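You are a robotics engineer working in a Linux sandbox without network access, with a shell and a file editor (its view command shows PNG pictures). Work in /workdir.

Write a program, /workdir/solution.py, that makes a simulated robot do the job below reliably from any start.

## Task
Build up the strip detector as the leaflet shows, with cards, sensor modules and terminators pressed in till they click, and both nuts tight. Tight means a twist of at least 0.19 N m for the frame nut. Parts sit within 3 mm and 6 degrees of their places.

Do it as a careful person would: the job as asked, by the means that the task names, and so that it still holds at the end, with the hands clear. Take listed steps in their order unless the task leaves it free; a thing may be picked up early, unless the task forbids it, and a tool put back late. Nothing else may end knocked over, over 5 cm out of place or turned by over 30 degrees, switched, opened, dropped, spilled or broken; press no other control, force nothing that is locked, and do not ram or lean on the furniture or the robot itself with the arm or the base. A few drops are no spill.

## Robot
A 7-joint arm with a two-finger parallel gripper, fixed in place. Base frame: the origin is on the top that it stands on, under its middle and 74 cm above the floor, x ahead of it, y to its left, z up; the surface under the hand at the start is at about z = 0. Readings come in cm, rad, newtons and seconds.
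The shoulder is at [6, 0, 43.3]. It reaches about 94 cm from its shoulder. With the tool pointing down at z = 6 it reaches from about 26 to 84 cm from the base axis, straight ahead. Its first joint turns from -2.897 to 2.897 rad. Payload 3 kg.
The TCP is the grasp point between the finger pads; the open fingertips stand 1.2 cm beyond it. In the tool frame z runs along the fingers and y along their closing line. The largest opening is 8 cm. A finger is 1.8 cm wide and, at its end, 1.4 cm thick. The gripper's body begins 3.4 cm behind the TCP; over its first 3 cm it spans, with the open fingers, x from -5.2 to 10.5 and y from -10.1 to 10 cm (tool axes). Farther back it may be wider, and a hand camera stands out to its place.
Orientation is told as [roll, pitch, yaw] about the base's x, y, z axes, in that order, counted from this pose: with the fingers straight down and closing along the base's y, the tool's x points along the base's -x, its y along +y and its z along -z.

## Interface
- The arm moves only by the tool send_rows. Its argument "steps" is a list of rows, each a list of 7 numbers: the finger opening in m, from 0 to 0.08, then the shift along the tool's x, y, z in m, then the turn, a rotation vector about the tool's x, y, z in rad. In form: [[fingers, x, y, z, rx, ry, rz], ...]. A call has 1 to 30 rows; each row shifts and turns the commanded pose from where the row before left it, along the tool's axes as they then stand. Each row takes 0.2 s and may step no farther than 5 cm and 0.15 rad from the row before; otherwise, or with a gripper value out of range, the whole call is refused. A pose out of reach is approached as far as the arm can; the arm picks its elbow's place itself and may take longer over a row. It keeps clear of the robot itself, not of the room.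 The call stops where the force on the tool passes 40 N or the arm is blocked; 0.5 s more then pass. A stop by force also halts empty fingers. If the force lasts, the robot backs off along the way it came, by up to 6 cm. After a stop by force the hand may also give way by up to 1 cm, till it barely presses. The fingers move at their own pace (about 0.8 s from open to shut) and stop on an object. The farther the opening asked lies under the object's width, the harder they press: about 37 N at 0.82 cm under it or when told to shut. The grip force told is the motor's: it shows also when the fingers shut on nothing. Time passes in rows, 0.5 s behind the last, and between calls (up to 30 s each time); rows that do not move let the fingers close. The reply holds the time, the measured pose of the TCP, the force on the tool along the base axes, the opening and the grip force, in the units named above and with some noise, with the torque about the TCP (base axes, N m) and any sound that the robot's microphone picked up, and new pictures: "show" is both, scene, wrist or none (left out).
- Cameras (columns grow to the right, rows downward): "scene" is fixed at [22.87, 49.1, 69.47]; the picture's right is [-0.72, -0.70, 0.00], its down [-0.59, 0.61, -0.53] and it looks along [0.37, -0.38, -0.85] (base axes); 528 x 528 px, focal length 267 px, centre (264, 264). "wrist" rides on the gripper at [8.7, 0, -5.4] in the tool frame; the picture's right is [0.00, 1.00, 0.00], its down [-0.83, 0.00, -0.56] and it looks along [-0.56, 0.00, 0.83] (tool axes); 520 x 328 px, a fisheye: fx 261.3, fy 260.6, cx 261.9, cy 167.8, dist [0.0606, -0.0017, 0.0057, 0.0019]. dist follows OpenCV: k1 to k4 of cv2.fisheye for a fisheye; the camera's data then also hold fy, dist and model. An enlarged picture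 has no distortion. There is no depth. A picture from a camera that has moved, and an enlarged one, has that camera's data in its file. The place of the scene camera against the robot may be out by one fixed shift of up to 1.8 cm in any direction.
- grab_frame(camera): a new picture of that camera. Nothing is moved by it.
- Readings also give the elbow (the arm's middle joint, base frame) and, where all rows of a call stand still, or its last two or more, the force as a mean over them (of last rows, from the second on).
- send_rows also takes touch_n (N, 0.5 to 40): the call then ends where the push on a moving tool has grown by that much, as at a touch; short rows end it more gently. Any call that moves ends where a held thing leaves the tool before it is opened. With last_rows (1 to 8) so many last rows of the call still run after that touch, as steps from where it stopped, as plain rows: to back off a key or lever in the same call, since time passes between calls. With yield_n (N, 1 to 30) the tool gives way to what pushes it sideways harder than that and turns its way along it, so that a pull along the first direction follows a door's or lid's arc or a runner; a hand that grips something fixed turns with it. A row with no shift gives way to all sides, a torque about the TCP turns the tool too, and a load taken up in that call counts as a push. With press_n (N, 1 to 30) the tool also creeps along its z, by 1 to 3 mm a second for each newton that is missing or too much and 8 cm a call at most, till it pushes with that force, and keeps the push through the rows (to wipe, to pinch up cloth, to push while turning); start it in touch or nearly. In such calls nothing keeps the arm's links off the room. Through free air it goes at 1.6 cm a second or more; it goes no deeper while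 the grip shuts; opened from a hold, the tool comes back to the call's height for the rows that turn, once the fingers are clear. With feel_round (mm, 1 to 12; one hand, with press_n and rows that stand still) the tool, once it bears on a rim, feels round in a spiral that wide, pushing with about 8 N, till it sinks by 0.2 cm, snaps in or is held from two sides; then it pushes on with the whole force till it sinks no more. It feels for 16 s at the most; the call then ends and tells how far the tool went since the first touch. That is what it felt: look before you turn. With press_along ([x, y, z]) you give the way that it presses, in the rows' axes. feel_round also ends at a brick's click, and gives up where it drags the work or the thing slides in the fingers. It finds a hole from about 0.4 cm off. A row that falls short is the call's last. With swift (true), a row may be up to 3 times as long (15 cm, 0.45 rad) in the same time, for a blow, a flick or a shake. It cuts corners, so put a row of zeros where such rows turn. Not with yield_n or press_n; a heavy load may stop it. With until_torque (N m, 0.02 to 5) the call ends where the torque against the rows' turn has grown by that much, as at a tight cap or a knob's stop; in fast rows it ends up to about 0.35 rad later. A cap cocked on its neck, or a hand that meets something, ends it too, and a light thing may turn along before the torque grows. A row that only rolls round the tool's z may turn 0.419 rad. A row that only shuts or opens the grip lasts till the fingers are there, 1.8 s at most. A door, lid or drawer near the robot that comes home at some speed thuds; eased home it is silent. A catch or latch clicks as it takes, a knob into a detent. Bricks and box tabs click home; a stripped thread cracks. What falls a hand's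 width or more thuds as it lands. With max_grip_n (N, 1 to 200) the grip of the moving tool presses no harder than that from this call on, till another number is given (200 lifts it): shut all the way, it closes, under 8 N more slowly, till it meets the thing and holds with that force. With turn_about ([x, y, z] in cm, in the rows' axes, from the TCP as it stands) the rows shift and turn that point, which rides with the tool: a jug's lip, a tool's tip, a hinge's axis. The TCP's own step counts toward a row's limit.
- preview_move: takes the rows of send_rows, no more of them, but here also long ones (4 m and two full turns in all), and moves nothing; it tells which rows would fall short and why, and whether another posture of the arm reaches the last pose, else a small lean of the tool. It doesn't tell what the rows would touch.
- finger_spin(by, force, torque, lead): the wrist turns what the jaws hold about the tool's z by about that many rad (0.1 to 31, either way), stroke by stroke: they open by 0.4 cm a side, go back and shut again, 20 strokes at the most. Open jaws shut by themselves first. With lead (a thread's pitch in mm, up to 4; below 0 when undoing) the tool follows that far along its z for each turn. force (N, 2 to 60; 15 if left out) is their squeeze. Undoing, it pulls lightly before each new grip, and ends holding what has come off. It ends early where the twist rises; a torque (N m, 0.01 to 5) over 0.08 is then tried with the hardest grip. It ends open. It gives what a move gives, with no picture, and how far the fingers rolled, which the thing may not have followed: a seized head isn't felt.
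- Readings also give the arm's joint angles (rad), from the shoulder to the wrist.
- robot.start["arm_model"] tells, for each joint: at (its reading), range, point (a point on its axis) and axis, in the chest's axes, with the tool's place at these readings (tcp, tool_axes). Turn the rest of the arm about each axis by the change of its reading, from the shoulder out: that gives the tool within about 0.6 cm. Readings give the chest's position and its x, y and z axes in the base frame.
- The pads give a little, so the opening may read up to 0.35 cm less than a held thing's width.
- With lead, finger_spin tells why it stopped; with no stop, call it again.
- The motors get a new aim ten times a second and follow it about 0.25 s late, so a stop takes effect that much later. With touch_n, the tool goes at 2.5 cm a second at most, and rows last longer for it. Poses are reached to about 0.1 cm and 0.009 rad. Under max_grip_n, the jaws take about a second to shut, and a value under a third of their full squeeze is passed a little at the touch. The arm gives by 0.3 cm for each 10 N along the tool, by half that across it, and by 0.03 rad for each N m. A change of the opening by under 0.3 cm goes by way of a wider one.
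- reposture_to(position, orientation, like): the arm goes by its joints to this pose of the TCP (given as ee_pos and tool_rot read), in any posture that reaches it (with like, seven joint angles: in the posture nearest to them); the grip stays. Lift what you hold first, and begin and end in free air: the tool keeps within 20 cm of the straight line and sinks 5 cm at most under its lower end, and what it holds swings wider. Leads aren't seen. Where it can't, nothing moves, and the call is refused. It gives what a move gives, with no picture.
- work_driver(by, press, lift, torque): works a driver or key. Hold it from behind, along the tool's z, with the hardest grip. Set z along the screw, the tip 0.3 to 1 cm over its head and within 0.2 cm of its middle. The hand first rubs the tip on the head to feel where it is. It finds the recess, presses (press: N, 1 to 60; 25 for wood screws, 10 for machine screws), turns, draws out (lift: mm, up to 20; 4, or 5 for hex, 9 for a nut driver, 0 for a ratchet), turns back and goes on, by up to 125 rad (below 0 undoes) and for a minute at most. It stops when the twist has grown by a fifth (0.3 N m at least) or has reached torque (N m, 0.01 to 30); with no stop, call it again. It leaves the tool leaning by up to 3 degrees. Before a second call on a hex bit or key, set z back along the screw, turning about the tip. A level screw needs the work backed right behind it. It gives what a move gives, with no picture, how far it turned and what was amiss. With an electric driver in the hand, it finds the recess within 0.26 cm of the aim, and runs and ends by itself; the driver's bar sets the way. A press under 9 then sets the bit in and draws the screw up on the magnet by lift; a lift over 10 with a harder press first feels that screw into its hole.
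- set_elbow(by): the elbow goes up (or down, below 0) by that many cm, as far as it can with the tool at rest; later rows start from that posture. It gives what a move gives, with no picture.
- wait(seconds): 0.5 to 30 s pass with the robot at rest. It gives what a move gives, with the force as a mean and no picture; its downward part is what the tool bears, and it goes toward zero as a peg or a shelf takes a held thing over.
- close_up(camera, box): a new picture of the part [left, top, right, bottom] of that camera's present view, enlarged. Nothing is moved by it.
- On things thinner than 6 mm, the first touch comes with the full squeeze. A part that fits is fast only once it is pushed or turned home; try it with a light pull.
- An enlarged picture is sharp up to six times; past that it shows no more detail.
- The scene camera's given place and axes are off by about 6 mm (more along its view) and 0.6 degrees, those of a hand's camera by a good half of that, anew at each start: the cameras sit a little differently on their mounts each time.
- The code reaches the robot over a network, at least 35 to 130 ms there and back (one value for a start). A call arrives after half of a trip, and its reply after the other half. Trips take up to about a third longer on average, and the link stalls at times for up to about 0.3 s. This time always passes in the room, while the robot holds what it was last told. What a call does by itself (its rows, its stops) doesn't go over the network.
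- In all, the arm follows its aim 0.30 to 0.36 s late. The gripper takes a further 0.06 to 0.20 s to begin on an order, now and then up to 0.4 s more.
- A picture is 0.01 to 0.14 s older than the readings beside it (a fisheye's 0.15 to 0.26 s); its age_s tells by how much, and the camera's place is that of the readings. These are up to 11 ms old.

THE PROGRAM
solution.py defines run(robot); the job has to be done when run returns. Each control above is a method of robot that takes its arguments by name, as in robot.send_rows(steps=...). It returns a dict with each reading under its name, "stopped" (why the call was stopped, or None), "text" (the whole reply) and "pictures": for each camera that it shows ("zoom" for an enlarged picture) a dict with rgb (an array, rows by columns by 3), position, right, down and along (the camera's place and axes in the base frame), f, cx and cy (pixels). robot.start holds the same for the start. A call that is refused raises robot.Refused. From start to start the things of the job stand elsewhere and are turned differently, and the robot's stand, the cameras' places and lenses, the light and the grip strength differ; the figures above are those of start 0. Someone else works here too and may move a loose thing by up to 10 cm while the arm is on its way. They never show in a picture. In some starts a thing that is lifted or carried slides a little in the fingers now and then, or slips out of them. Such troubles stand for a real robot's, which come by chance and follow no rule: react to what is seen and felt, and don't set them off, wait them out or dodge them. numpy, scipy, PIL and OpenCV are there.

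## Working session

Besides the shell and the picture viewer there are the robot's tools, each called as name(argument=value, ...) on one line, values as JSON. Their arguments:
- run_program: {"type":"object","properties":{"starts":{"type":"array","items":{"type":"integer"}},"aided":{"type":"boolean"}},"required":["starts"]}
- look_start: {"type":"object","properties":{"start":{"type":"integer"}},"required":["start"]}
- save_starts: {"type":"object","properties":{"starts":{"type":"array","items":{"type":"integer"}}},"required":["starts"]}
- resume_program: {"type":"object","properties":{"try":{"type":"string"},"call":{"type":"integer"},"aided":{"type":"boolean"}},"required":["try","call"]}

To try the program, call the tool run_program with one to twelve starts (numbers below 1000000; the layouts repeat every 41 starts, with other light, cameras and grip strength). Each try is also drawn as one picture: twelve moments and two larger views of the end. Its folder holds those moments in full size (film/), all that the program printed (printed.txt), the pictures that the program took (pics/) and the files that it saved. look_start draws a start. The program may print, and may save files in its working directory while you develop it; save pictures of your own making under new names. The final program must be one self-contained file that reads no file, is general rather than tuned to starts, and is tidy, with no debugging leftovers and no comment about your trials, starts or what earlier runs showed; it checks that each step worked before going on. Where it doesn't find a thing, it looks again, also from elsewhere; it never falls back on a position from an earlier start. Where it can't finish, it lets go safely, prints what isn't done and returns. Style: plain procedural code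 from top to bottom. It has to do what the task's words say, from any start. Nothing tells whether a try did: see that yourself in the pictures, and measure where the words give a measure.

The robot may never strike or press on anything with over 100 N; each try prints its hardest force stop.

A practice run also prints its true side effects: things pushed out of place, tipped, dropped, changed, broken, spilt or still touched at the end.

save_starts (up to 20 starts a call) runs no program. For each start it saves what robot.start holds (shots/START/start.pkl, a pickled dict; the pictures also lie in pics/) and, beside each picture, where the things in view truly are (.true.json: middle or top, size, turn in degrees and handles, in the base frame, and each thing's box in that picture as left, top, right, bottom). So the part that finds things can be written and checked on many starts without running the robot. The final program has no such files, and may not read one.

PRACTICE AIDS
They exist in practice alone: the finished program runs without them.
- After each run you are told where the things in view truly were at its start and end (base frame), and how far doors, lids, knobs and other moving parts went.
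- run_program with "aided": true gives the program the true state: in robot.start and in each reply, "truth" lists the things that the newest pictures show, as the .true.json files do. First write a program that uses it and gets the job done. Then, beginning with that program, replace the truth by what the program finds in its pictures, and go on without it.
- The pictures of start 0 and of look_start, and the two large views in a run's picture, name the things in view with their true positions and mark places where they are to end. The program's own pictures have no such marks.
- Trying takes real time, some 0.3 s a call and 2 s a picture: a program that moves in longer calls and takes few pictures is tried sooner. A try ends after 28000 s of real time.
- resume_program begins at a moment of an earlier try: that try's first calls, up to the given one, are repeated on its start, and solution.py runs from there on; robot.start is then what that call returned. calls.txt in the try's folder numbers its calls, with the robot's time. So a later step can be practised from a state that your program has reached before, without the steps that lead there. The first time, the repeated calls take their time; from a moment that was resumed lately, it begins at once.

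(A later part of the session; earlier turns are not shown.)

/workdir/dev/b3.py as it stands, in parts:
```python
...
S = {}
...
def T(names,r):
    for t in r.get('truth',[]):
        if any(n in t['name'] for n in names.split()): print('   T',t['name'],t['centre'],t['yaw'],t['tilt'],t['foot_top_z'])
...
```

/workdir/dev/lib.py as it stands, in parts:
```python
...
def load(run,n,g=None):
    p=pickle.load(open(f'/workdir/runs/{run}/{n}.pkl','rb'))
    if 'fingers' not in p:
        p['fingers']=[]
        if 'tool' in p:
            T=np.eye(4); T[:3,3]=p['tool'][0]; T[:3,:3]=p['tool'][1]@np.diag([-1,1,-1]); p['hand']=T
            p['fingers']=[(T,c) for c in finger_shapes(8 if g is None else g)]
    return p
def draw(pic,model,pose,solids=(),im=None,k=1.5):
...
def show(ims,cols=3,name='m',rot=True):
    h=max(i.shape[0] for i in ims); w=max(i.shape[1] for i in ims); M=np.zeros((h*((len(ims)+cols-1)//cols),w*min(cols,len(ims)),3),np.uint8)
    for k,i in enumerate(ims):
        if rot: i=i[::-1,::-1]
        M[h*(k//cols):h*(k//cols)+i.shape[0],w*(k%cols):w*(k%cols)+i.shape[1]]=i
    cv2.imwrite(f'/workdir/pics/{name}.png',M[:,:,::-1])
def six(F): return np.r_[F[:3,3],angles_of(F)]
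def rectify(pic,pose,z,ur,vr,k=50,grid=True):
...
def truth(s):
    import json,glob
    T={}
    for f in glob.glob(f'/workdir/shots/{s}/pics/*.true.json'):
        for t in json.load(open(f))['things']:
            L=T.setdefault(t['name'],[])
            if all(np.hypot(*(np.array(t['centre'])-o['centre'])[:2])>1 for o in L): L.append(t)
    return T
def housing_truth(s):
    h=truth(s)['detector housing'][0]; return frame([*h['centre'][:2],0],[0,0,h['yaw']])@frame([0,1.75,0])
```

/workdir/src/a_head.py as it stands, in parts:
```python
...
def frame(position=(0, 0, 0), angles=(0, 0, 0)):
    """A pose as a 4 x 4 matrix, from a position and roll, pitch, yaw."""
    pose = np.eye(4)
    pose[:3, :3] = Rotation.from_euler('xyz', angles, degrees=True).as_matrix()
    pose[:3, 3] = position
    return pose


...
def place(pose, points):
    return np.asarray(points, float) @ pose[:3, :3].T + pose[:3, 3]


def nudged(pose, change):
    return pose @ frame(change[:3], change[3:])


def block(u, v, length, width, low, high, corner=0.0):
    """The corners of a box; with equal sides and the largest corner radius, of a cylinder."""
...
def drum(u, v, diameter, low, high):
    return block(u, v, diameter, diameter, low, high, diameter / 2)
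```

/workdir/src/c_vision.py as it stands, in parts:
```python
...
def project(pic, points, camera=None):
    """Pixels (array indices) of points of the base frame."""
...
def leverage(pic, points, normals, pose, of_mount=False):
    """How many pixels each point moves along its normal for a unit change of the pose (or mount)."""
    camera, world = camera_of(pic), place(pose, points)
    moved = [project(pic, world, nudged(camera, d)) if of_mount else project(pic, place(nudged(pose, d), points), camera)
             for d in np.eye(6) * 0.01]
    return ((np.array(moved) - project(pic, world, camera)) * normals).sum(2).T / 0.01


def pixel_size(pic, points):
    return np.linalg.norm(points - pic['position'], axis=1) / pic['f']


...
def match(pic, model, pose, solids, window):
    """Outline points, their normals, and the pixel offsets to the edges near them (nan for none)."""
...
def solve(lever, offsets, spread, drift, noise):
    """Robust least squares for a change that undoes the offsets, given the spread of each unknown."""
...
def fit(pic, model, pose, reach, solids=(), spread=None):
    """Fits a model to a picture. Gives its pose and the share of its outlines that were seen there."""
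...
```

View /workdir/pics/m.png

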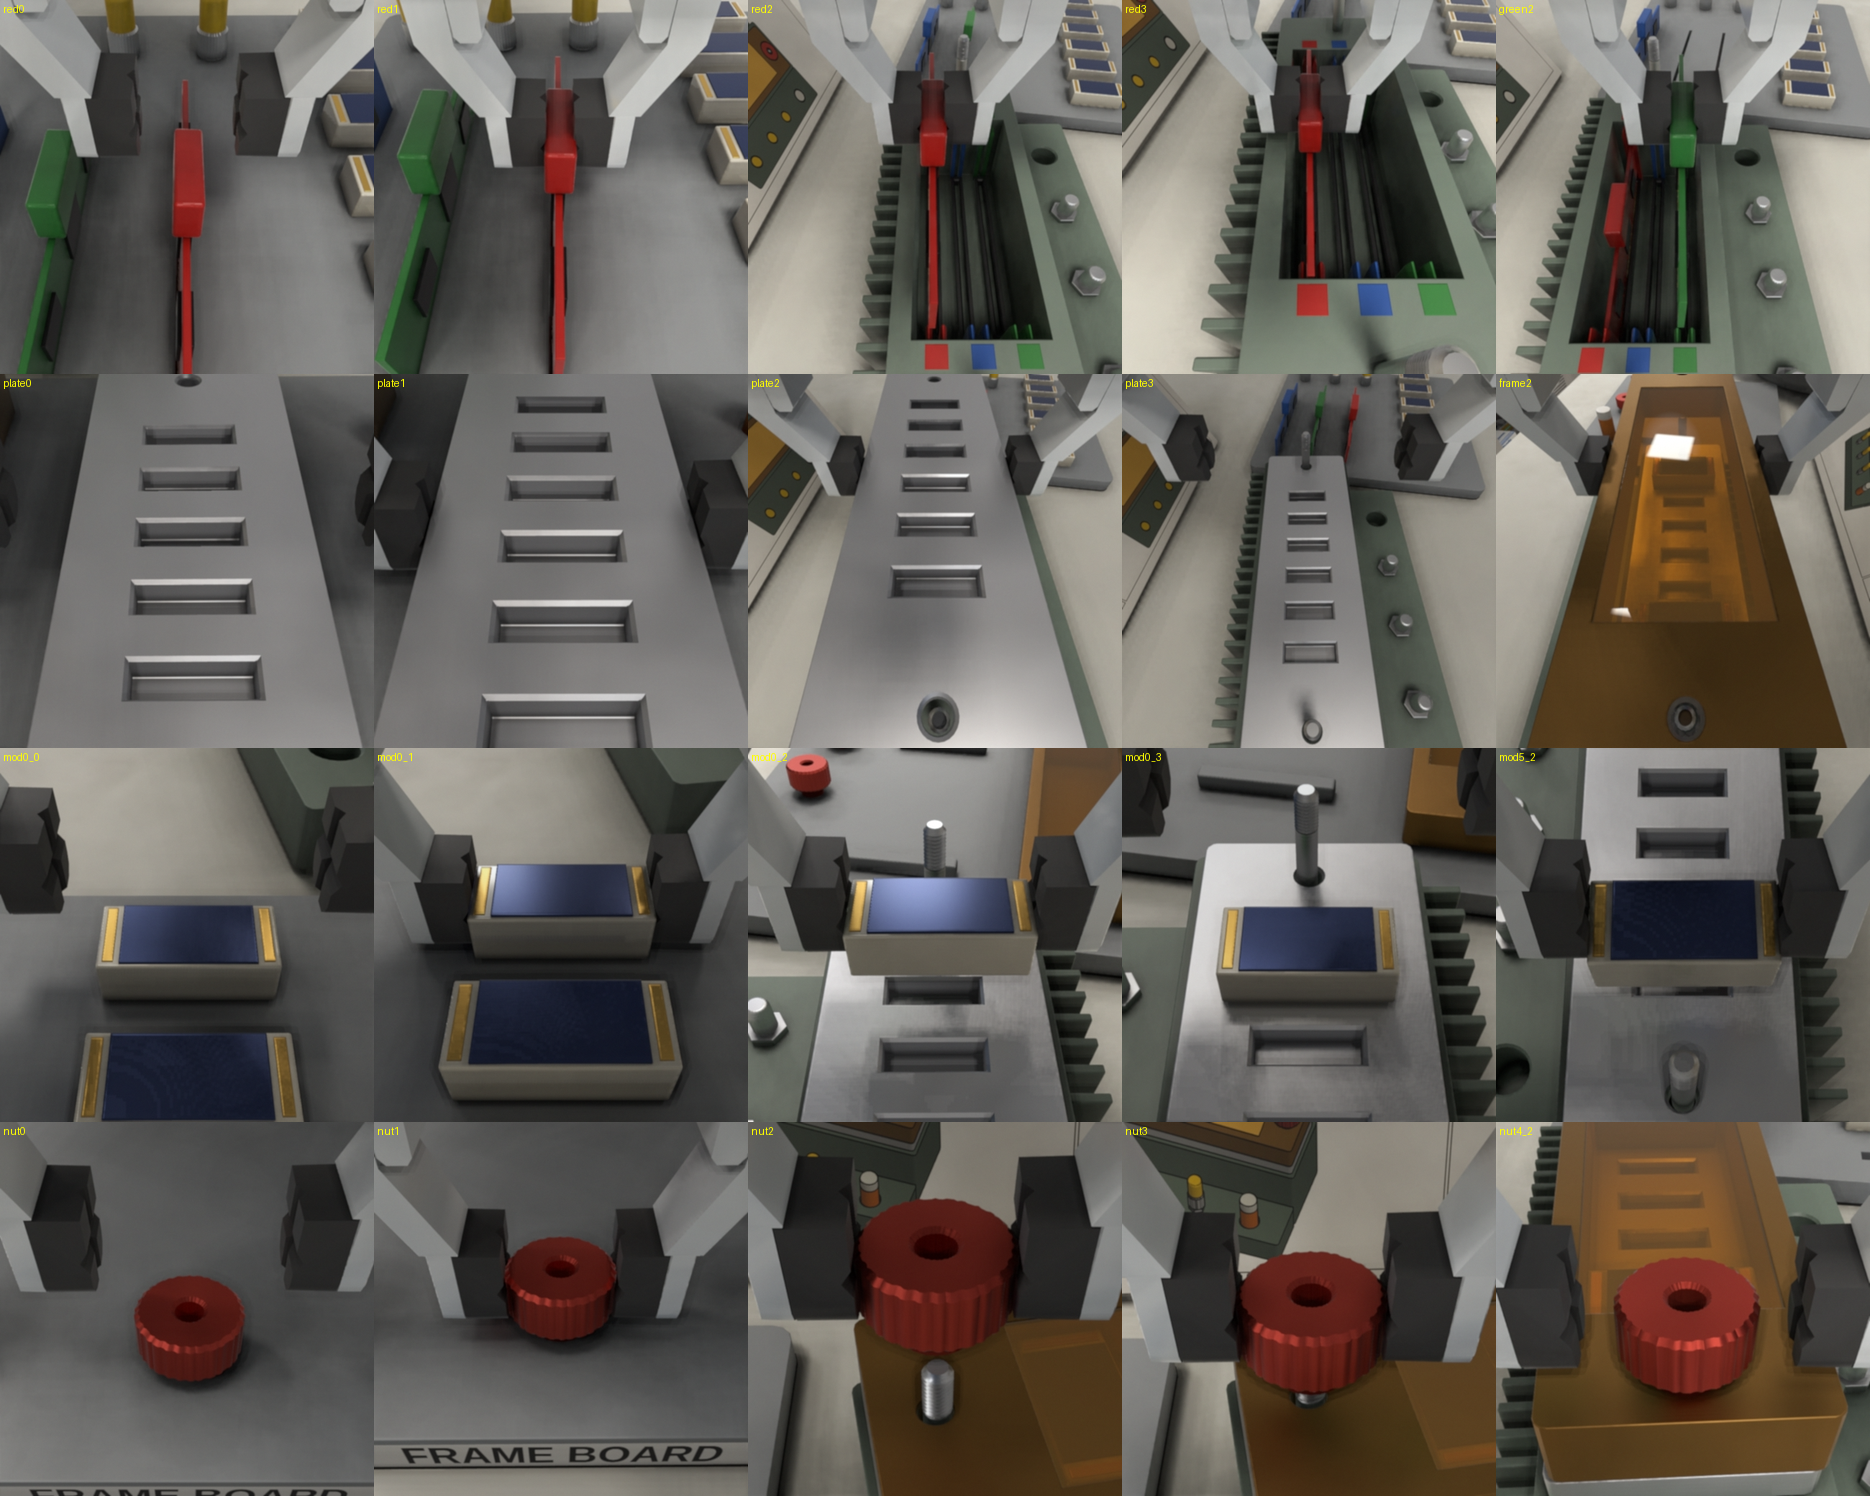

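```bash
cd /workdir; cat >> src/c_vision.py <<'E'


def calibrate(views, housing):
    """Finds how the camera sits, from views (picture, model, fitted pose) of the fingers and the housing."""
    edges = []
    for pic, model, pose in views:
        points, normals, offsets = match(pic, model, pose, (), 0.04)
        found = np.isfinite(offsets)
        pixels = project(pic, place(pose, points)) + offsets[:, None] * normals
        edges.append((pic, model is HOUSING, points[found], normals[found], pixels[found]))
    for noise in (0.1, 0.02, 0.02, 0.02):
        levers, offsets = [], []
        for pic, of_housing, points, normals, pixels in edges:
            pose = housing if of_housing else pic['hand']
            size = pixel_size(pic, place(pose, points)) * (1 if of_housing else 2)
            levers.append(size[:, None] * np.c_[leverage(pic, points, normals, pose) * of_housing,
                                                leverage(pic, points, normals, pose, of_mount=True)])
            offsets.append(size * ((pixels - project(pic, place(pose, points))) * normals).sum(1))
        change = solve(np.vstack(levers), np.concatenate(offsets), np.array([5, 5, 0, 0, 0, 20, 2, 2, 2, 0.5, 0.5, 0.5]),
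                       np.r_[np.zeros(6), S['mount']], noise)
        housing, S['mount'] = nudged(housing, change[:6]), S['mount'] + change[6:]
    return housing
E
cat > src/b_models.py <<'E'

# ---------------------------------------------------------------- the things
# A thing's own frame has u along its length, v across it and z up from its foot.
# Outlines are convex shapes with the colour inside them; solids can hide outlines.

def finger_shapes(opening):
    return [shape for side in (-1, 1) for shape in (
        block(0, side * (opening / 2 + 0.72), 2.0, 1.56, -1.15, 1.0),
        block(0, side * (opening / 2 + 1.3), 2.2, 2.7, 0.6, 2.2),
        block(0, side * (opening / 2 + 2.2), 2.6, 4.4, 2.0, 4.0))]


def finger_model(opening):
    stripes = [(side * (opening / 2 + 1.15), 0.48, 'light') for side in (-1, 1)]
    stripes += [(side * (opening / 2 + 0.46), 0.9, 'dark') for side in (-1, 1)]
    return {'outlines': [(block(-0.9, v, 0, width, -0.88, 0.65), shade) for v, width, shade in stripes], 'solids': []}


SLOTS = [1.6, 0.0, -1.6]
STUDS = [(-8.42, 0), (8.42, 0)]
PLUGS = [(-7.2, -6), (-2.8, -6), (1.6, -6)]
WELL = (6.6, -6)
POCKETS = [(2.1 * k - 5.25, 0) for k in range(6)]
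HEXAGON = np.array([(0.75 * np.sin(t), 0.75 * np.cos(t), z) for t in np.arange(6) * np.pi / 3 for z in (2.2, 2.5)])

HOUSING = {
    'outlines': [*[(block(u, v, 0.8, 0.8, 5.43, 5.43), 'any') for u in (-6.7, 6.7) for v in SLOTS],
                 (block(0, 0, 12.34, 5.0, 5.4, 5.4), 'any'), (block(0, 0, 20, 6.6, 5.4, 5.4, 0.3), 'any'),
                 (block(0, -5.65, 20, 4.7, 2.2, 2.2, 0.3), 'any'), (drum(*WELL, 1.8, 2.2, 2.2), 'dark'),
                 *[(HEXAGON + [u, v, 0], 'any') for u, v in PLUGS]],
    'solids': [block(0, 0, 20, 6.6, 0, 5.4), *[drum(*at, 0.6, 5.4, 8.9) for at in STUDS],
               *[drum(*at, 0.8, 2.5, 3.6) for at in PLUGS]]}


def card_model(colour):
    return {'outlines': [(block(0, 0, 12.2, 0.2, 0.65, 3.0), colour), (block(0, 0, 3.0, 0.8, 3.0, 4.4), colour)],
            'solids': [block(0, 0, 12.2, 0.2, 0.65, 3.0), block(0, 0, 3.0, 0.8, 3.0, 4.4)]}


PARTS = {
    **{colour + ' card': card_model(colour) for colour in ('red', 'blue', 'green')},
    'cold plate': {
        'outlines': [(block(0, 0, 19.4, 5.8, 0.8, 0.8, 0.3), 'any'), *[(drum(*at, 0.8, 0.8, 0.8), 'any') for at in STUDS],
                     *[(block(*at, 1.0, 2.6, 0.8, 0.8), 'any') for at in POCKETS]],
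        'solids': [block(0, 0, 19.4, 5.8, 0, 0.8)]},
    'sensor module': {
        'outlines': [(block(0, 0, 1.85, 3.0, 1.6, 1.6), 'blue'), (block(0, 0, 2.0, 4.0, 0.5, 1.55), 'any'),
                     *[(block(0, v, 1.7, 0.28, 1.57, 1.57), 'amber') for v in (-1.75, 1.75)]],
        'solids': [block(0, 0, 2.0, 4.0, 0.5, 1.55)]},
    'window frame': {
        'outlines': [(block(0, 0, 19.4, 5.8, 0, 1.6, 0.3), 'amber'), *[(drum(*at, 0.7, 1.6, 1.6), 'any') for at in STUDS],
                     (block(0, 0, 13.4, 4.4, 1.6, 1.6), 'any')],
        'solids': [block(0, 0, 19.4, 5.8, 0, 1.6)]},
    'nut': {
        'outlines': [(drum(0, 0, 2.46, 0, 1.6), 'red'), (drum(0, 0, 0.7, 1.6, 1.6), 'any')],
        'solids': [drum(0, 0, 1.7, 0, 1.6)]},
    'drying capsule': {
        'outlines': [(drum(0, 0, 1.56, 3.1, 4.0), 'any'), (drum(0, 0, 1.5, 0, 3.1), 'amber')],
        'solids': [drum(0, 0, 1.2, 3.1, 4.0)]},
    'terminator': {
        'outlines': [(drum(0, 0, 1.3, 1.2, 2.7), 'yellow'), (drum(0, 0, 1.5, 0, 1.2), 'any')],
        'solids': [drum(0, 0, 1.2, 1.2, 2.7)]}}
E
cat > dev/t5.py <<'E'
from lib import *
def calib(fing,g,pics,pose):
    S['mount']=np.zeros(6); fing=dict(fing); fing['fingers']=[]; FM=finger_model(g)
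    ps,q=fit(fing,FM,fing['hand'],[1.2,1.2,1.2,0,0,0],spread=[2,2,2,.5,.5,.5]); qs=[q]
    calibrate([(fing,FM,ps)],pose); m1=S['mount'].copy()
    views=[(fing,FM,fit(fing,FM,fing['hand'],[0]*6,spread=[2,2,2,.5,.5,.5])[0])]
    for p in pics:
        ps,q=fit(p,HOUSING,pose,[.5,.5,0,0,0,1.5],spread=[1,1,1,1,1,2]); views.append((p,HOUSING,ps)); qs.append(q)
    pose=calibrate(views,pose)
    print(np.round(qs,2),m1,S['mount'],six(pose))
    return pose,views
if __name__=='__main__':
    C={}
    for s in [4,7,8,15,17,19]:
        pics=[load(f'011_start{s}',f'c{i}') for i in range(5)]
        pose,v=calib(load(f'011_start{s}','ovA1'),8,pics,housing_truth(s)); C[s]=(S['mount'],pose)
        calib(load(f'011_start{s}','ovA1'),8,[pics[1],pics[2],pics[4]],housing_truth(s))
        if s==4: ims=[draw(p,m,pose if m is HOUSING else p['hand'],k=1.2) for p,m,_ in v]
    show(ims)
    pics=[load('008_start0',f'z{i}') for i in range(0,21,2)]
    pose,v=calib(load('010_start0','plate3'),7.17,pics,housing_truth(0)); C[0]=(S['mount'],pose)
    pickle.dump(C,open('C.pkl','wb'))
E
cd dev; python3 t5.py
```

```text
[0.73 0.92 0.88 0.91 0.89 0.91] [ 0.251 -0.091 -0.007  0.235  0.132  0.018] [ 0.332 -0.163  0.051 -0.146 -0.042  0.217] [45.422 23.842 -0.    -0.     0.    51.5  ]
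[0.73 0.88 0.91 0.91] [ 0.251 -0.091 -0.007  0.235  0.132  0.018] [ 0.349 -0.147  0.06  -0.104 -0.125  0.36 ] [45.427 23.844  0.    -0.     0.    51.352]
[0.71 0.87 0.88 0.88 0.88 0.91] [-0.065 -0.228 -0.795  0.218  0.301  0.12 ] [-0.129 -0.232 -0.775  0.086  0.477 -0.075] [44.754 24.295 -0.    -0.    -0.    37.766]
[0.71 0.88 0.88 0.91] [-0.065 -0.228 -0.795  0.218  0.301  0.12 ] [-0.092 -0.231 -0.783  0.063  0.343  0.027] [44.753 24.293 -0.    -0.    -0.    37.589]
[0.75 0.91 0.9  0.89 0.89 0.91] [-0.293 -0.037  0.369  0.313  0.083 -0.501] [-0.24  -0.079  0.367 -0.007 -0.181 -0.368] [42.774 23.22   0.     0.    -0.    46.222]
[0.75 0.9  0.89 0.91] [-0.293 -0.037  0.369  0.313  0.083 -0.501] [-0.236 -0.081  0.364 -0.007 -0.195 -0.414] [42.769 23.219 -0.     0.    -0.    46.276]
[0.74 0.92 0.84 0.89 0.87 0.89] [-0.03  -0.245 -0.14   0.201  0.136 -0.095] [-0.022 -0.256 -0.071  0.005 -0.159 -0.195] [45.278 25.044 -0.    -0.    -0.    47.188]
[0.74 0.84 0.89 0.89] [-0.03  -0.245 -0.14   0.201  0.136 -0.095] [-0.021 -0.307 -0.082 -0.16  -0.133 -0.369] [45.274 25.038  0.    -0.    -0.    47.349]
[0.7  0.87 0.86 0.88 0.86 0.89] [-0.258 -0.081  1.123  0.313  0.241 -0.009] [-0.174 -0.095  1.182  0.017 -0.166  0.217] [43.883 23.113 -0.     0.     0.    40.881]
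[0.7  0.86 0.88 0.89] [-0.258 -0.081  1.123  0.313  0.241 -0.009] [-0.199 -0.136  1.175 -0.143 -0.045  0.097] [43.887 23.114 -0.     0.     0.    41.05 ]
[0.76 0.93 0.89 0.91 0.9  0.91] [ 0.022 -0.178 -0.317  0.326  0.198 -0.089] [ 0.062 -0.229 -0.283  0.075  0.017 -0.035] [43.661 23.029  0.    -0.    -0.    46.902]
[0.76 0.89 0.91 0.91] [ 0.022 -0.178 -0.317  0.326  0.198 -0.089] [ 0.065 -0.207 -0.293  0.159  0.016 -0.026] [43.661 23.035  0.    -0.    -0.    46.893]
[0.74 0.98 0.99 0.99 0.98 0.98 1.   1.   0.99 0.87 0.9  0.92] [ 0.048  0.327 -0.144  0.453 -0.075 -0.032] [ 0.081  0.259 -0.138  0.282 -0.067  0.179] [45.451 22.927  0.    -0.     0.    54.841]
```

View /workdir/pics/m.png

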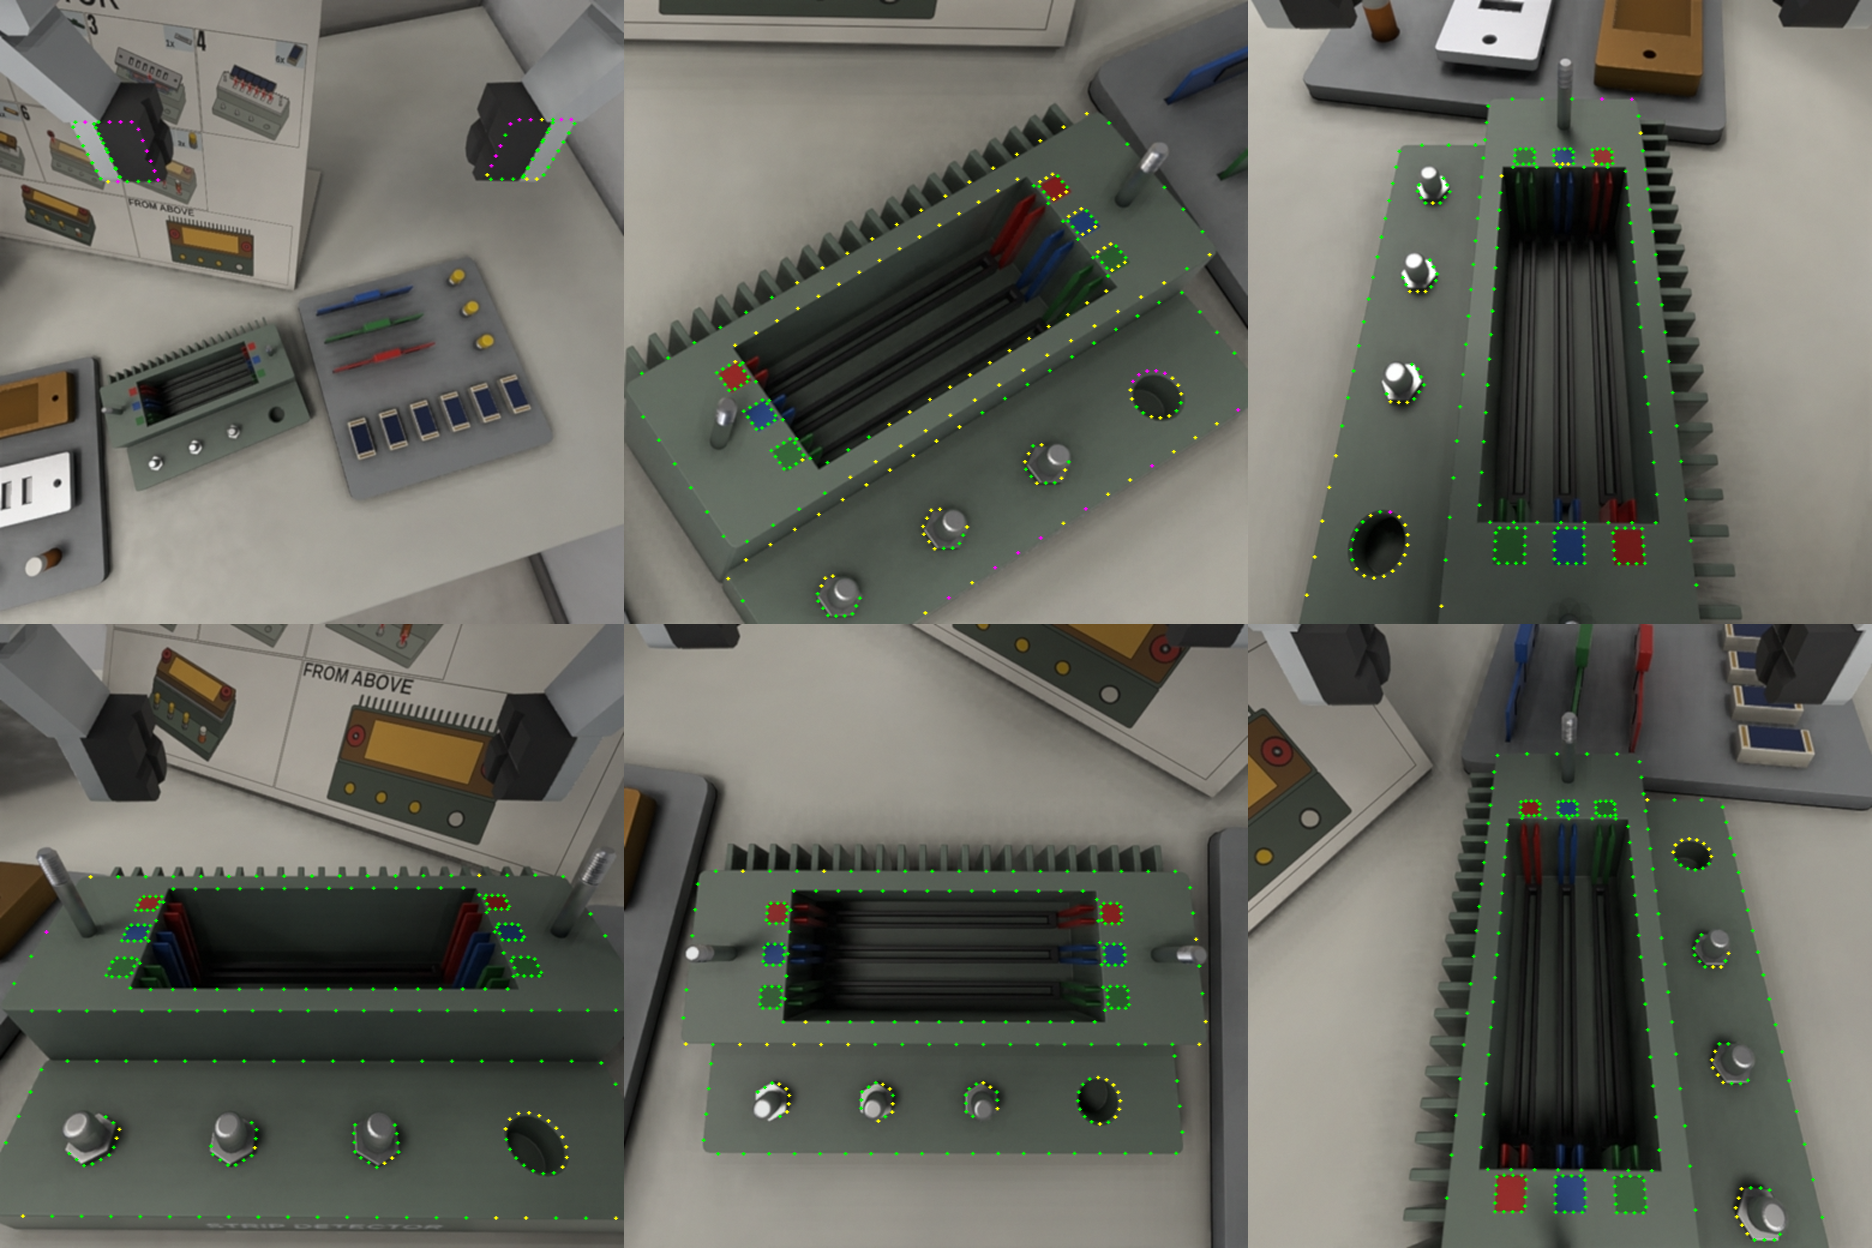

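```bash
cd /workdir; cat >> dev/lib.py <<'E'
def residuals(items,model,label=''):
    """items: (pic,pose,solids,mount)"""
    for i,o in enumerate(model['outlines']):
        m={'outlines':[o],'solids':model['solids']}; G={}
        c=o[0].mean(0); ext=np.ptp(o[0],axis=0)
        for pic,pose,solids,mount in items:
            S['mount']=mount
            pts,nr,off=match(pic,m,pose,solids,0.06)
            if not len(pts): continue
            lev=leverage(pic,pts,nr,pose)[:,:3]; size=pixel_size(pic,place(pose,pts))
            for p,l,f,s in zip(pts,lev,off,size):
                d=np.abs(p-c)/np.maximum(ext/2,1e-6)*(ext>0)
                ax=np.argmax(np.abs(l)*(d>0.7)*[1,1,1 if ext[0]==0 else 0]); key='uvz'[ax]+('+' if p[ax]>c[ax] else '-')+('' if ext[2]==0 or ext[0]==0 else 't' if p[2]>c[2]+ext[2]*.49 else 'b' if p[2]<c[2]-ext[2]*.49 else 's')
                G.setdefault(key,[]).append(f*s)
        print(label,i,c.round(2),ext.round(2),' '.join(f"{k}:{np.nanmedian(v)*10:+.2f}({np.isfinite(v).sum()}/{len(v)})" for k,v in sorted(G.items()) if np.isfinite(v).sum()>2))
E
cat > dev/t6.py <<'E'
from lib import *
C=pickle.load(open('C.pkl','rb'))
it=[]
from t5 import calib
for s in [4,7,8,15,17,19]:
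    S['mount']=C[s][0]
    it+=[(load(f'011_start{s}',f'c{i}'),C[s][1],(),C[s][0]) for i in range(5)]
residuals(it,HOUSING)
it=[]
for s in [4,7,8,15,17,19]:
    for n in ('fl','fr'):
        p=load(f'011_start{s}',n); p['fingers']=[]; it.append((p,p['hand'],(),C[s][0]))
residuals(it,finger_model(7.99))
E
cd dev; sed -i 's/^        calib(load(f.011_start{s}.,.ovA1.),8,\[pics.*$//' t5.py; python3 t5.py >/dev/null; python3 t6.py
```

```text
 0 [-6.7   1.6   5.43] [0.8 0.8 0. ] u+:-0.09(88/88) u-:-0.03(91/91) v+:-0.06(99/99) v-:-0.04(102/102)
 1 [-6.7   0.    5.43] [0.8 0.8 0. ] u+:-0.05(91/91) u-:-0.01(98/98) v+:-0.03(96/96) v-:-0.00(96/96)
 2 [-6.7  -1.6   5.43] [0.8 0.8 0. ] u+:-0.05(91/91) u-:-0.02(98/98) v+:+0.00(96/96) v-:+0.05(98/98)
 3 [6.7  1.6  5.43] [0.8 0.8 0. ] u+:-0.05(92/92) u-:-0.12(85/85) v+:-0.07(100/100) v-:-0.07(102/102)
 4 [6.7  0.   5.43] [0.8 0.8 0. ] u+:+0.01(92/92) u-:-0.08(92/92) v+:-0.03(100/100) v-:-0.01(96/96)
 5 [ 6.7  -1.6   5.43] [0.8 0.8 0. ] u+:+0.06(92/92) u-:-0.10(94/94) v+:-0.02(100/100) v-:+0.02(98/98)
 6 [0.  0.  5.4] [12.34  5.    0.  ] u+:-0.25(179/179) u-:-0.15(177/177) v+:-0.04(438/438) v-:-0.15(465/465)
 7 [ 0.  -0.   5.4] [20.   6.6  0. ] u+:+0.05(111/114) u-:+0.13(90/106) v+:+0.05(542/545) v-:-0.01(589/593)
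 8 [ 0.   -5.65  2.2 ] [20.   4.7  0. ] u+:+0.07(79/80) u-:+0.01(70/77) v+:-0.05(230/230) v-:-0.02(536/554)
 9 [ 6.6 -6.   2.2] [1.8 1.8 0. ] u+:-1.00(129/129) u-:-0.36(132/132) v+:-0.85(116/116) v-:-0.20(124/124)
 10 [-7.2  -6.    2.35] [1.3 1.5 0.3] u+b:+0.04(78/78) u+s:-0.67(8/8) u+t:-0.14(35/35) u-b:-0.33(34/34) u-s:-0.22(6/6) u-t:+0.07(34/34) v+b:-0.66(48/48) v+t:-0.09(28/29) v-b:-0.19(34/34) v-s:-0.28(11/11) v-t:+0.20(18/18)
 11 [-2.8  -6.    2.35] [1.3 1.5 0.3] u+b:-0.20(75/75) u+s:-0.33(14/14) u+t:-0.05(22/22) u-b:-0.40(48/48) u-s:-0.51(6/6) u-t:+0.10(34/34) v+b:-0.35(46/46) v+s:-0.13(3/3) v+t:-0.08(23/23) v-b:+0.19(37/37) v-t:+0.01(24/24)
 12 [ 1.6  -6.    2.35] [1.3 1.5 0.3] u+b:-0.45(36/36) u+s:-0.52(13/13) u+t:+0.04(51/51) u-b:-0.00(97/97) u-s:-0.11(5/5) u-t:+0.07(21/21) v+b:-0.17(49/49) v+s:-0.19(5/5) v+t:-0.04(7/7) v-b:+0.36(29/29) v-t:-0.02(22/24)
 0 [-0.9  -5.14 -0.11] [0.   0.48 1.53] v+:-0.06(78/78) v-:+0.12(54/54) z+:-0.40(3/15) z-:+0.24(24/24)
 1 [-0.9   5.14 -0.11] [0.   0.48 1.53] v+:-0.08(56/56) v-:+0.07(65/66) z+:+0.12(8/17) z-:+0.16(21/21)
 2 [-0.9  -4.46 -0.11] [0.   0.9  1.53] v+:+0.19(35/73) v-:+0.06(73/73) z+:-0.41(34/47) z-:+0.14(42/42)
 3 [-0.9   4.46 -0.11] [0.   0.9  1.53] v+:-0.07(63/63) v-:+0.47(12/73) z+:+0.16(8/42) z-:+0.02(42/43)
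```

```bash
cd /workdir; sed -i 's/(drum(\*WELL, 1.8, 2.2, 2.2), .dark.)/(drum(*WELL, 1.68, 2.15, 2.15), '"'dark'"')/; s/12.34, 5.0, 5.4/12.3, 5.0, 5.4/' src/b_models.py
cat > dev/t7.py <<'E'
from lib import *
C=pickle.load(open('C.pkl','rb'))
def tp(t,z,roll=0): return frame([*t['centre'][:2],z],[roll,0,t['yaw']])
ims=[]
s=4; S['mount']=C[s][0]; T=truth(s)
p=load('011_start4','fl'); 
F=np.eye(4); F[:3,:3]=np.array([[1,0,0],[0,0,1],[0,-1,0]]).T
import glob
S['mount']=C[0][0]; T=truth(0)
for f in sorted(glob.glob('../runs/005_start0/s*.pkl')):
    p=pickle.load(open(f,'rb')); p['fingers']=[]
    t=T['red readout card'][0]; P=frame([*t['centre'][:2],0],[0,0,45])
    e=place(np.linalg.inv(P),p['position']); print(f,e,p['f'])
    if abs(e[1])>5: ims.append(rectify(p,P@F,0.1 if e[1]<0 else -0.1,(-7,7),(0,5.5),k=60))
show(ims[:8],2,rot=False)
E
cd dev; python3 t7.py
```

```text
../runs/005_start0/s0.pkl [ 3.585 -4.25  27.99 ] 358.0
../runs/005_start0/s0c.pkl [ 3.585 -4.264 27.99 ] 920.7
../runs/005_start0/s0m.pkl [ 3.585 -4.25  27.99 ] 1265.1
../runs/005_start0/s1.pkl [  3.536 -17.324  20.37 ] 352.1
../runs/005_start0/s1c.pkl [  3.536 -17.324  20.38 ] 844.7
../runs/005_start0/s1m.pkl [  3.536 -17.324  20.37 ] 1269.5
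../runs/005_start0/s1t.pkl [  3.543 -17.317  20.38 ] 1337.0
../runs/005_start0/s2.pkl [-11.915  -2.1    20.27 ] 352.1
../runs/005_start0/s2c.pkl [-11.915  -2.1    20.27 ] 751.1
../runs/005_start0/s2m.pkl [-11.915  -2.1    20.27 ] 1139.9
```

View /workdir/pics/m.png

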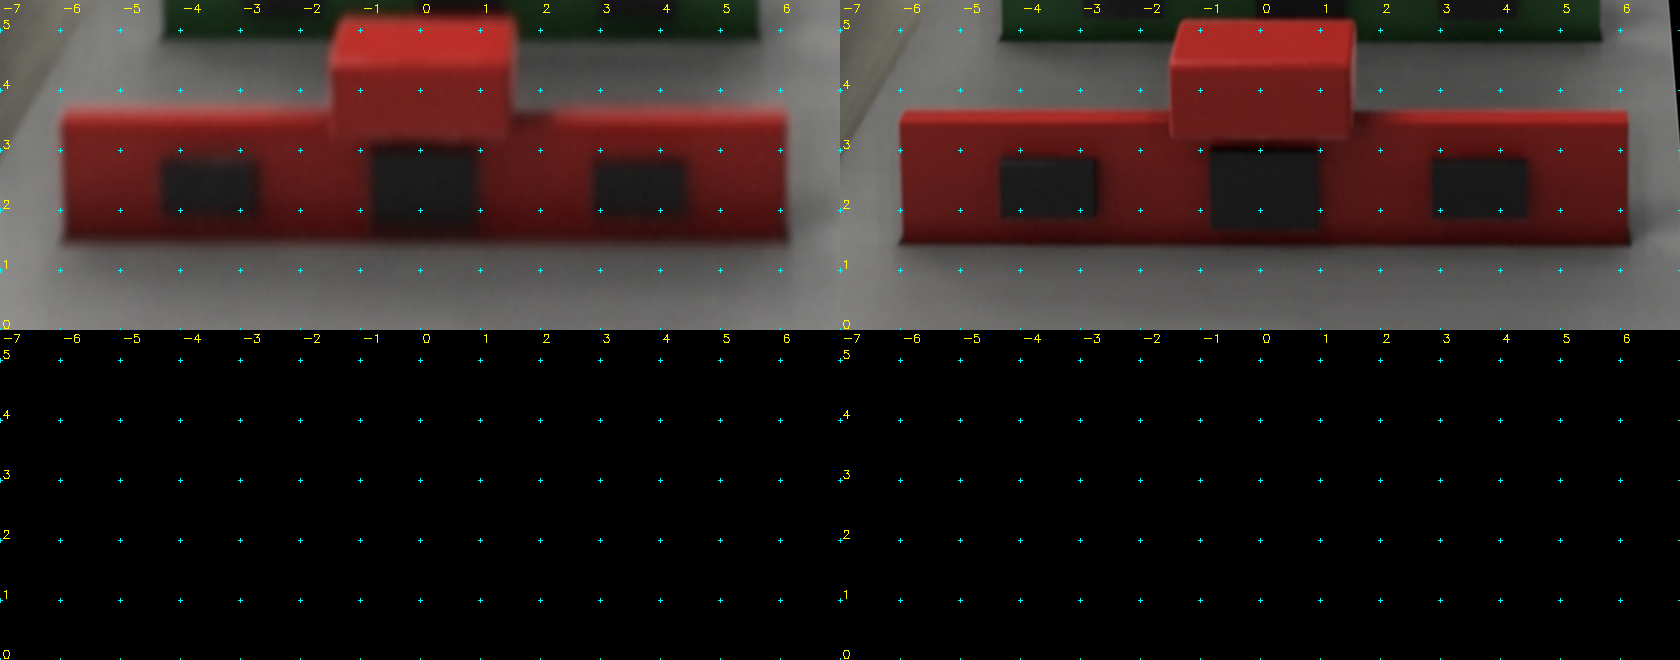

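```bash
cd /workdir; cat > dev/t8.py <<'E'
from lib import *
C=pickle.load(open('C.pkl','rb'))
def tp(t,z,roll=0): return frame([*t['centre'][:2],z],[roll,0,t['yaw']])
SLAB=[(np.eye(4),block(50,20,200,200,-1,1.2))]
NAMES={'red card':('red readout card',.3),'green card':('green readout card',.3),'blue card':('blue readout card',.3),'cold plate':('cold plate',1.9),'window frame':('window frame',1.2),'sensor module':('sensor module',.7),'nut':('frame nut',1.2),'drying capsule':('drying capsule',.3),'terminator':('terminator',1.2)}
def nearest(s,name,p):
    T=truth(s)[NAMES[name][0]]
    if name=='terminator' and len(T)<3: T=[dict(T[0],centre=np.array(T[0]['centre'])+k*4.2*np.array([-.7071,.7071,0])) for k in range(3)]
    t=min(T,key=lambda t:np.linalg.norm(project(p,np.array(t['centre']))-260))
    return tp(t,NAMES[name][1])
R={'card':([.5,.5,0,0,0,2],[1,1,.05,4,.3,3]),'flat':([.5,.5,0,0,0,2],[1,1,.05,.3,.3,3]),'round':([.5,.5,0,0,0,0],[1,1,.05,1,1,0])}
def kind(n): return 'card' if 'card' in n else 'round' if n in('nut','terminator','drying capsule') else 'flat'
L=[(4,'011_start4','card','green card',8),(4,'011_start4','card','red card',8),(0,'009_start0','red0','red card',2.4),(0,'005_start0','s1c','red card',8),
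(4,'011_start4','plate','cold plate',8),(0,'010_start0','plate0','cold plate',7.2),(4,'011_start4','frame','window frame',8),(0,'010_start0','frame0','window frame',7.2),
(4,'011_start4','mod','sensor module',8),(0,'010_start0','mod0_0','sensor module',5.2),(0,'010_start0','mod5_0','sensor module',5.2),(4,'011_start4','nut','nut',8),(0,'010_start0','nut0','nut',3.8),
(0,'012_start0','cap0','drying capsule',3.2),(4,'011_start4','term','terminator',8),(0,'012_start0','term0_0','terminator',3.0)]
if __name__=='__main__':
  ims=[]; it={}
  for s,run,n,name,g in L:
    S['mount']=C[s][0]; p=load(run,n,g); P0=nearest(s,name,p); r,sp=R[kind(name)]
    P,q=fit(p,PARTS[name],P0,r,SLAB,sp); print(run,n,name,round(q,2),six(P),six(np.linalg.inv(P0)@P))
    ims.append(draw(p,PARTS[name],P,SLAB,k=0.9)); it.setdefault(name,[]).append((p,P,SLAB,S['mount']))
  show(ims,4)
  for k,v in it.items(): residuals(v,PARTS[k],k)
E
cd dev; python3 t8.py
```

```text
011_start4 card green card 0.77 [59.39  39.82   0.272  1.317 -0.015 44.993] [ 0.149  0.022 -0.028  1.317 -0.015 -0.007]
011_start4 card red card 0.78 [61.989 37.12   0.29   0.583  0.117 44.975] [ 0.077  0.093 -0.01   0.583  0.117 -0.025]
009_start0 red0 red card 0.89 [62.077 37.261  0.275  1.964 -0.083 45.063] [ 0.239  0.13  -0.025  1.964 -0.083  0.063]
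005_start0 s1c red card 0.71 [61.815 37.231  0.315  2.826  0.046 45.032] [0.032 0.294 0.015 2.826 0.046 0.032]
011_start4 plate cold plate 0.76 [31.666  2.016  1.904 -0.006 -0.256 43.067] [-0.014  0.035  0.004 -0.006 -0.256  0.067]
010_start0 plate0 cold plate 0.99 [31.084  1.422  1.887 -0.001  0.123 44.914] [ 0.004  0.027 -0.013 -0.001  0.123 -0.086]
011_start4 frame window frame 0.84 [25.484  8.641  1.161 -0.098 -0.275 42.946] [-0.057  0.109 -0.039 -0.098 -0.275 -0.054]
010_start0 frame0 window frame 1.0 [24.802  7.898  1.203 -0.107 -0.028 45.03 ] [ 0.142 -0.003  0.003 -0.107 -0.028  0.03 ]
011_start4 mod sensor module 0.99 [68.975 33.013  0.723  0.021 -0.002 45.109] [-0.008  0.027  0.023  0.021 -0.002  0.109]
010_start0 mod0_0 sensor module 0.99 [63.786 27.806  0.754 -0.033  0.039 44.915] [-0.005  0.014  0.054 -0.033  0.039 -0.085]
010_start0 mod5_0 sensor module 0.99 [76.844 40.881  0.723  0.004 -0.045 44.987] [-0.054  0.026  0.023  0.004 -0.045 -0.013]
011_start4 nut nut 0.71 [  31.357   -7.892    1.174    0.326   -0.53  -137.   ] [ 0.026 -0.035 -0.026  0.326 -0.53   0.   ]
010_start0 nut0 nut 0.74 [  36.122   -3.525    1.161    0.474   -0.24  -135.   ] [ 0.002  0.033 -0.039  0.474 -0.24   0.   ]
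012_start0 cap0 drying capsule 0.73 [  41.204    1.33     0.402   -0.186    0.295 -135.   ] [-0.095  0.194  0.102 -0.186  0.295  0.   ]
011_start4 term terminator 0.71 [  71.417   44.624    1.146    0.016    0.597 -135.   ] [-0.029 -0.006 -0.054  0.016  0.597  0.   ]
012_start0 term0_0 terminator 0.79 [  71.48    44.687    1.201   -0.199   -0.756 -135.   ] [-0.118 -0.005  0.001 -0.199 -0.756  0.   ]
green card 0 [0.   0.   1.82] [12.2   0.2   2.35] v-t:-0.27(11/11)
green card 1 [0.  0.  3.7] [3.  0.8 1.4] v+b:-0.68(7/7) v-t:-0.03(7/7)
red card 0 [0.   0.   1.82] [12.2   0.2   2.35] u+s:+0.01(3/3) u-s:+0.09(4/4) v+s:-0.15(5/5) v+t:+0.02(16/16) v-t:-0.04(24/24)
red card 1 [0.  0.  3.7] [3.  0.8 1.4] u+s:-0.79(3/3) u+t:-0.44(3/4) u-b:-0.18(5/5) u-s:-0.27(3/3) v+b:-0.14(7/7) v+s:-0.09(6/6) v+t:-0.19(15/16) v-b:+0.87(8/8) v-s:-0.22(6/6) v-t:-0.04(14/15)
cold plate 0 [ 0.  -0.   0.8] [19.4  5.8  0. ] u+:+0.03(4/4) u-:-0.05(7/7) v+:-0.01(39/39) v-:-0.03(38/38)
cold plate 1 [-8.42 -0.    0.8 ] [0.8 0.8 0. ] u+:+0.29(3/3) u-:-0.11(3/3) v+:+0.03(3/3) v-:+0.05(4/4)
cold plate 2 [ 8.42 -0.    0.8 ] [0.8 0.8 0. ] u+:-1.29(3/3) u-:+0.07(7/7) v+:-0.07(5/5) v-:+0.11(5/5)
cold plate 3 [-5.25  0.    0.8 ] [1.  2.6 0. ] u+:-0.60(7/7) u-:+0.06(7/7) v+:+0.10(3/3) v-:+0.06(3/3)
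cold plate 4 [-3.15  0.    0.8 ] [1.  2.6 0. ] u+:+0.16(19/19) u-:+0.17(20/20) v+:+0.16(6/6) v-:+0.12(7/7)
cold plate 5 [-1.05  0.    0.8 ] [1.  2.6 0. ] u+:+0.19(19/19) u-:+0.11(20/20) v+:+0.19(5/5) v-:+0.13(5/5)
cold plate 6 [1.05 0.   0.8 ] [1.  2.6 0. ] u+:+0.21(18/18) u-:-0.01(19/19) v+:+0.02(5/5) v-:+0.13(5/5)
cold plate 7 [3.15 0.   0.8 ] [1.  2.6 0. ] u+:+0.03(17/17) u-:+0.10(18/18) v+:+0.16(4/4) v-:+0.15(5/5)
cold plate 8 [5.25 0.   0.8 ] [1.  2.6 0. ] u+:-0.02(17/17) u-:-0.05(17/17) v+:-0.36(4/4) v-:-0.03(4/4)
window frame 0 [-0.  -0.   0.8] [19.4  5.8  1.6] u+t:+0.18(4/4) u-t:-0.01(7/7) v+t:-0.16(38/38) v-b:-0.12(17/17) v-t:+0.04(19/19)
window frame 1 [-8.42  0.    1.6 ] [0.7 0.7 0. ] u+:+0.18(3/3) u-:+0.07(3/3) v+:-0.13(3/3) v-:+0.28(3/3)
window frame 2 [8.42 0.   1.6 ] [0.7 0.7 0. ] u+:-0.14(3/3) u-:-0.56(3/3) v+:-0.51(3/3) v-:-0.14(3/3)
window frame 3 [0.  0.  1.6] [13.4  4.4  0. ] u+:-0.54(4/4) u-:+0.00(7/13) v+:+0.19(34/34) v-:-0.04(30/33)
sensor module 0 [0.  0.  1.6] [1.85 3.   0.  ] u+:-0.00(32/32) u-:+0.08(31/31) v+:-0.01(18/18) v-:+0.03(15/15)
sensor module 1 [0.   0.   1.02] [2.   4.   1.05] u+b:+0.05(36/36) u-t:-0.09(35/35) v+s:-0.01(5/5) v+t:+0.02(16/16) v-s:-0.07(5/5) v-t:-0.05(15/15)
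sensor module 2 [ 0.   -1.75  1.57] [1.7  0.28 0.  ] u+:+0.00(5/5) u-:+0.27(4/5) v+:-0.27(24/24) v-:-0.01(24/24)
sensor module 3 [0.   1.75 1.57] [1.7  0.28 0.  ] u+:-0.00(5/5) u-:+0.16(5/5) v+:-0.02(24/24) v-:-0.32(24/24)
nut 0 [-0.  -0.   0.8] [2.46 2.46 1.6 ] u+s:-0.02(3/4) u+t:-0.08(12/12) u-s:-0.07(4/4) u-t:-0.05(4/4) v+t:-0.12(4/4) v-t:+0.00(13/13)
nut 1 [-0.   0.   1.6] [0.7 0.7 0. ] u+:-0.07(9/9) u-:-0.27(8/8) v+:-0.23(8/8) v-:-0.07(8/8)
drying capsule 0 [-0.   -0.    3.55] [1.56 1.56 0.9 ] u+s:+0.10(5/5) u+t:-0.05(3/3) u-b:-0.99(3/3) u-s:+0.05(4/4) v-t:+0.07(7/7)
drying capsule 1 [-0.   -0.    1.55] [1.5 1.5 3.1] u+s:+0.38(8/8) u-s:+0.14(8/8)
terminator 0 [-0.   -0.    1.95] [1.3 1.3 1.5] u+b:-0.12(8/8) u-t:-0.59(4/9) v+s:-0.10(11/11) v-s:-0.07(11/11)
terminator 1 [-0.  -0.   0.6] [1.5 1.5 1.2] u+b:-0.00(10/10) v+b:-0.00(5/5) v+s:+0.08(7/8) v-b:+0.05(4/4) v-s:+0.03(8/8)
```

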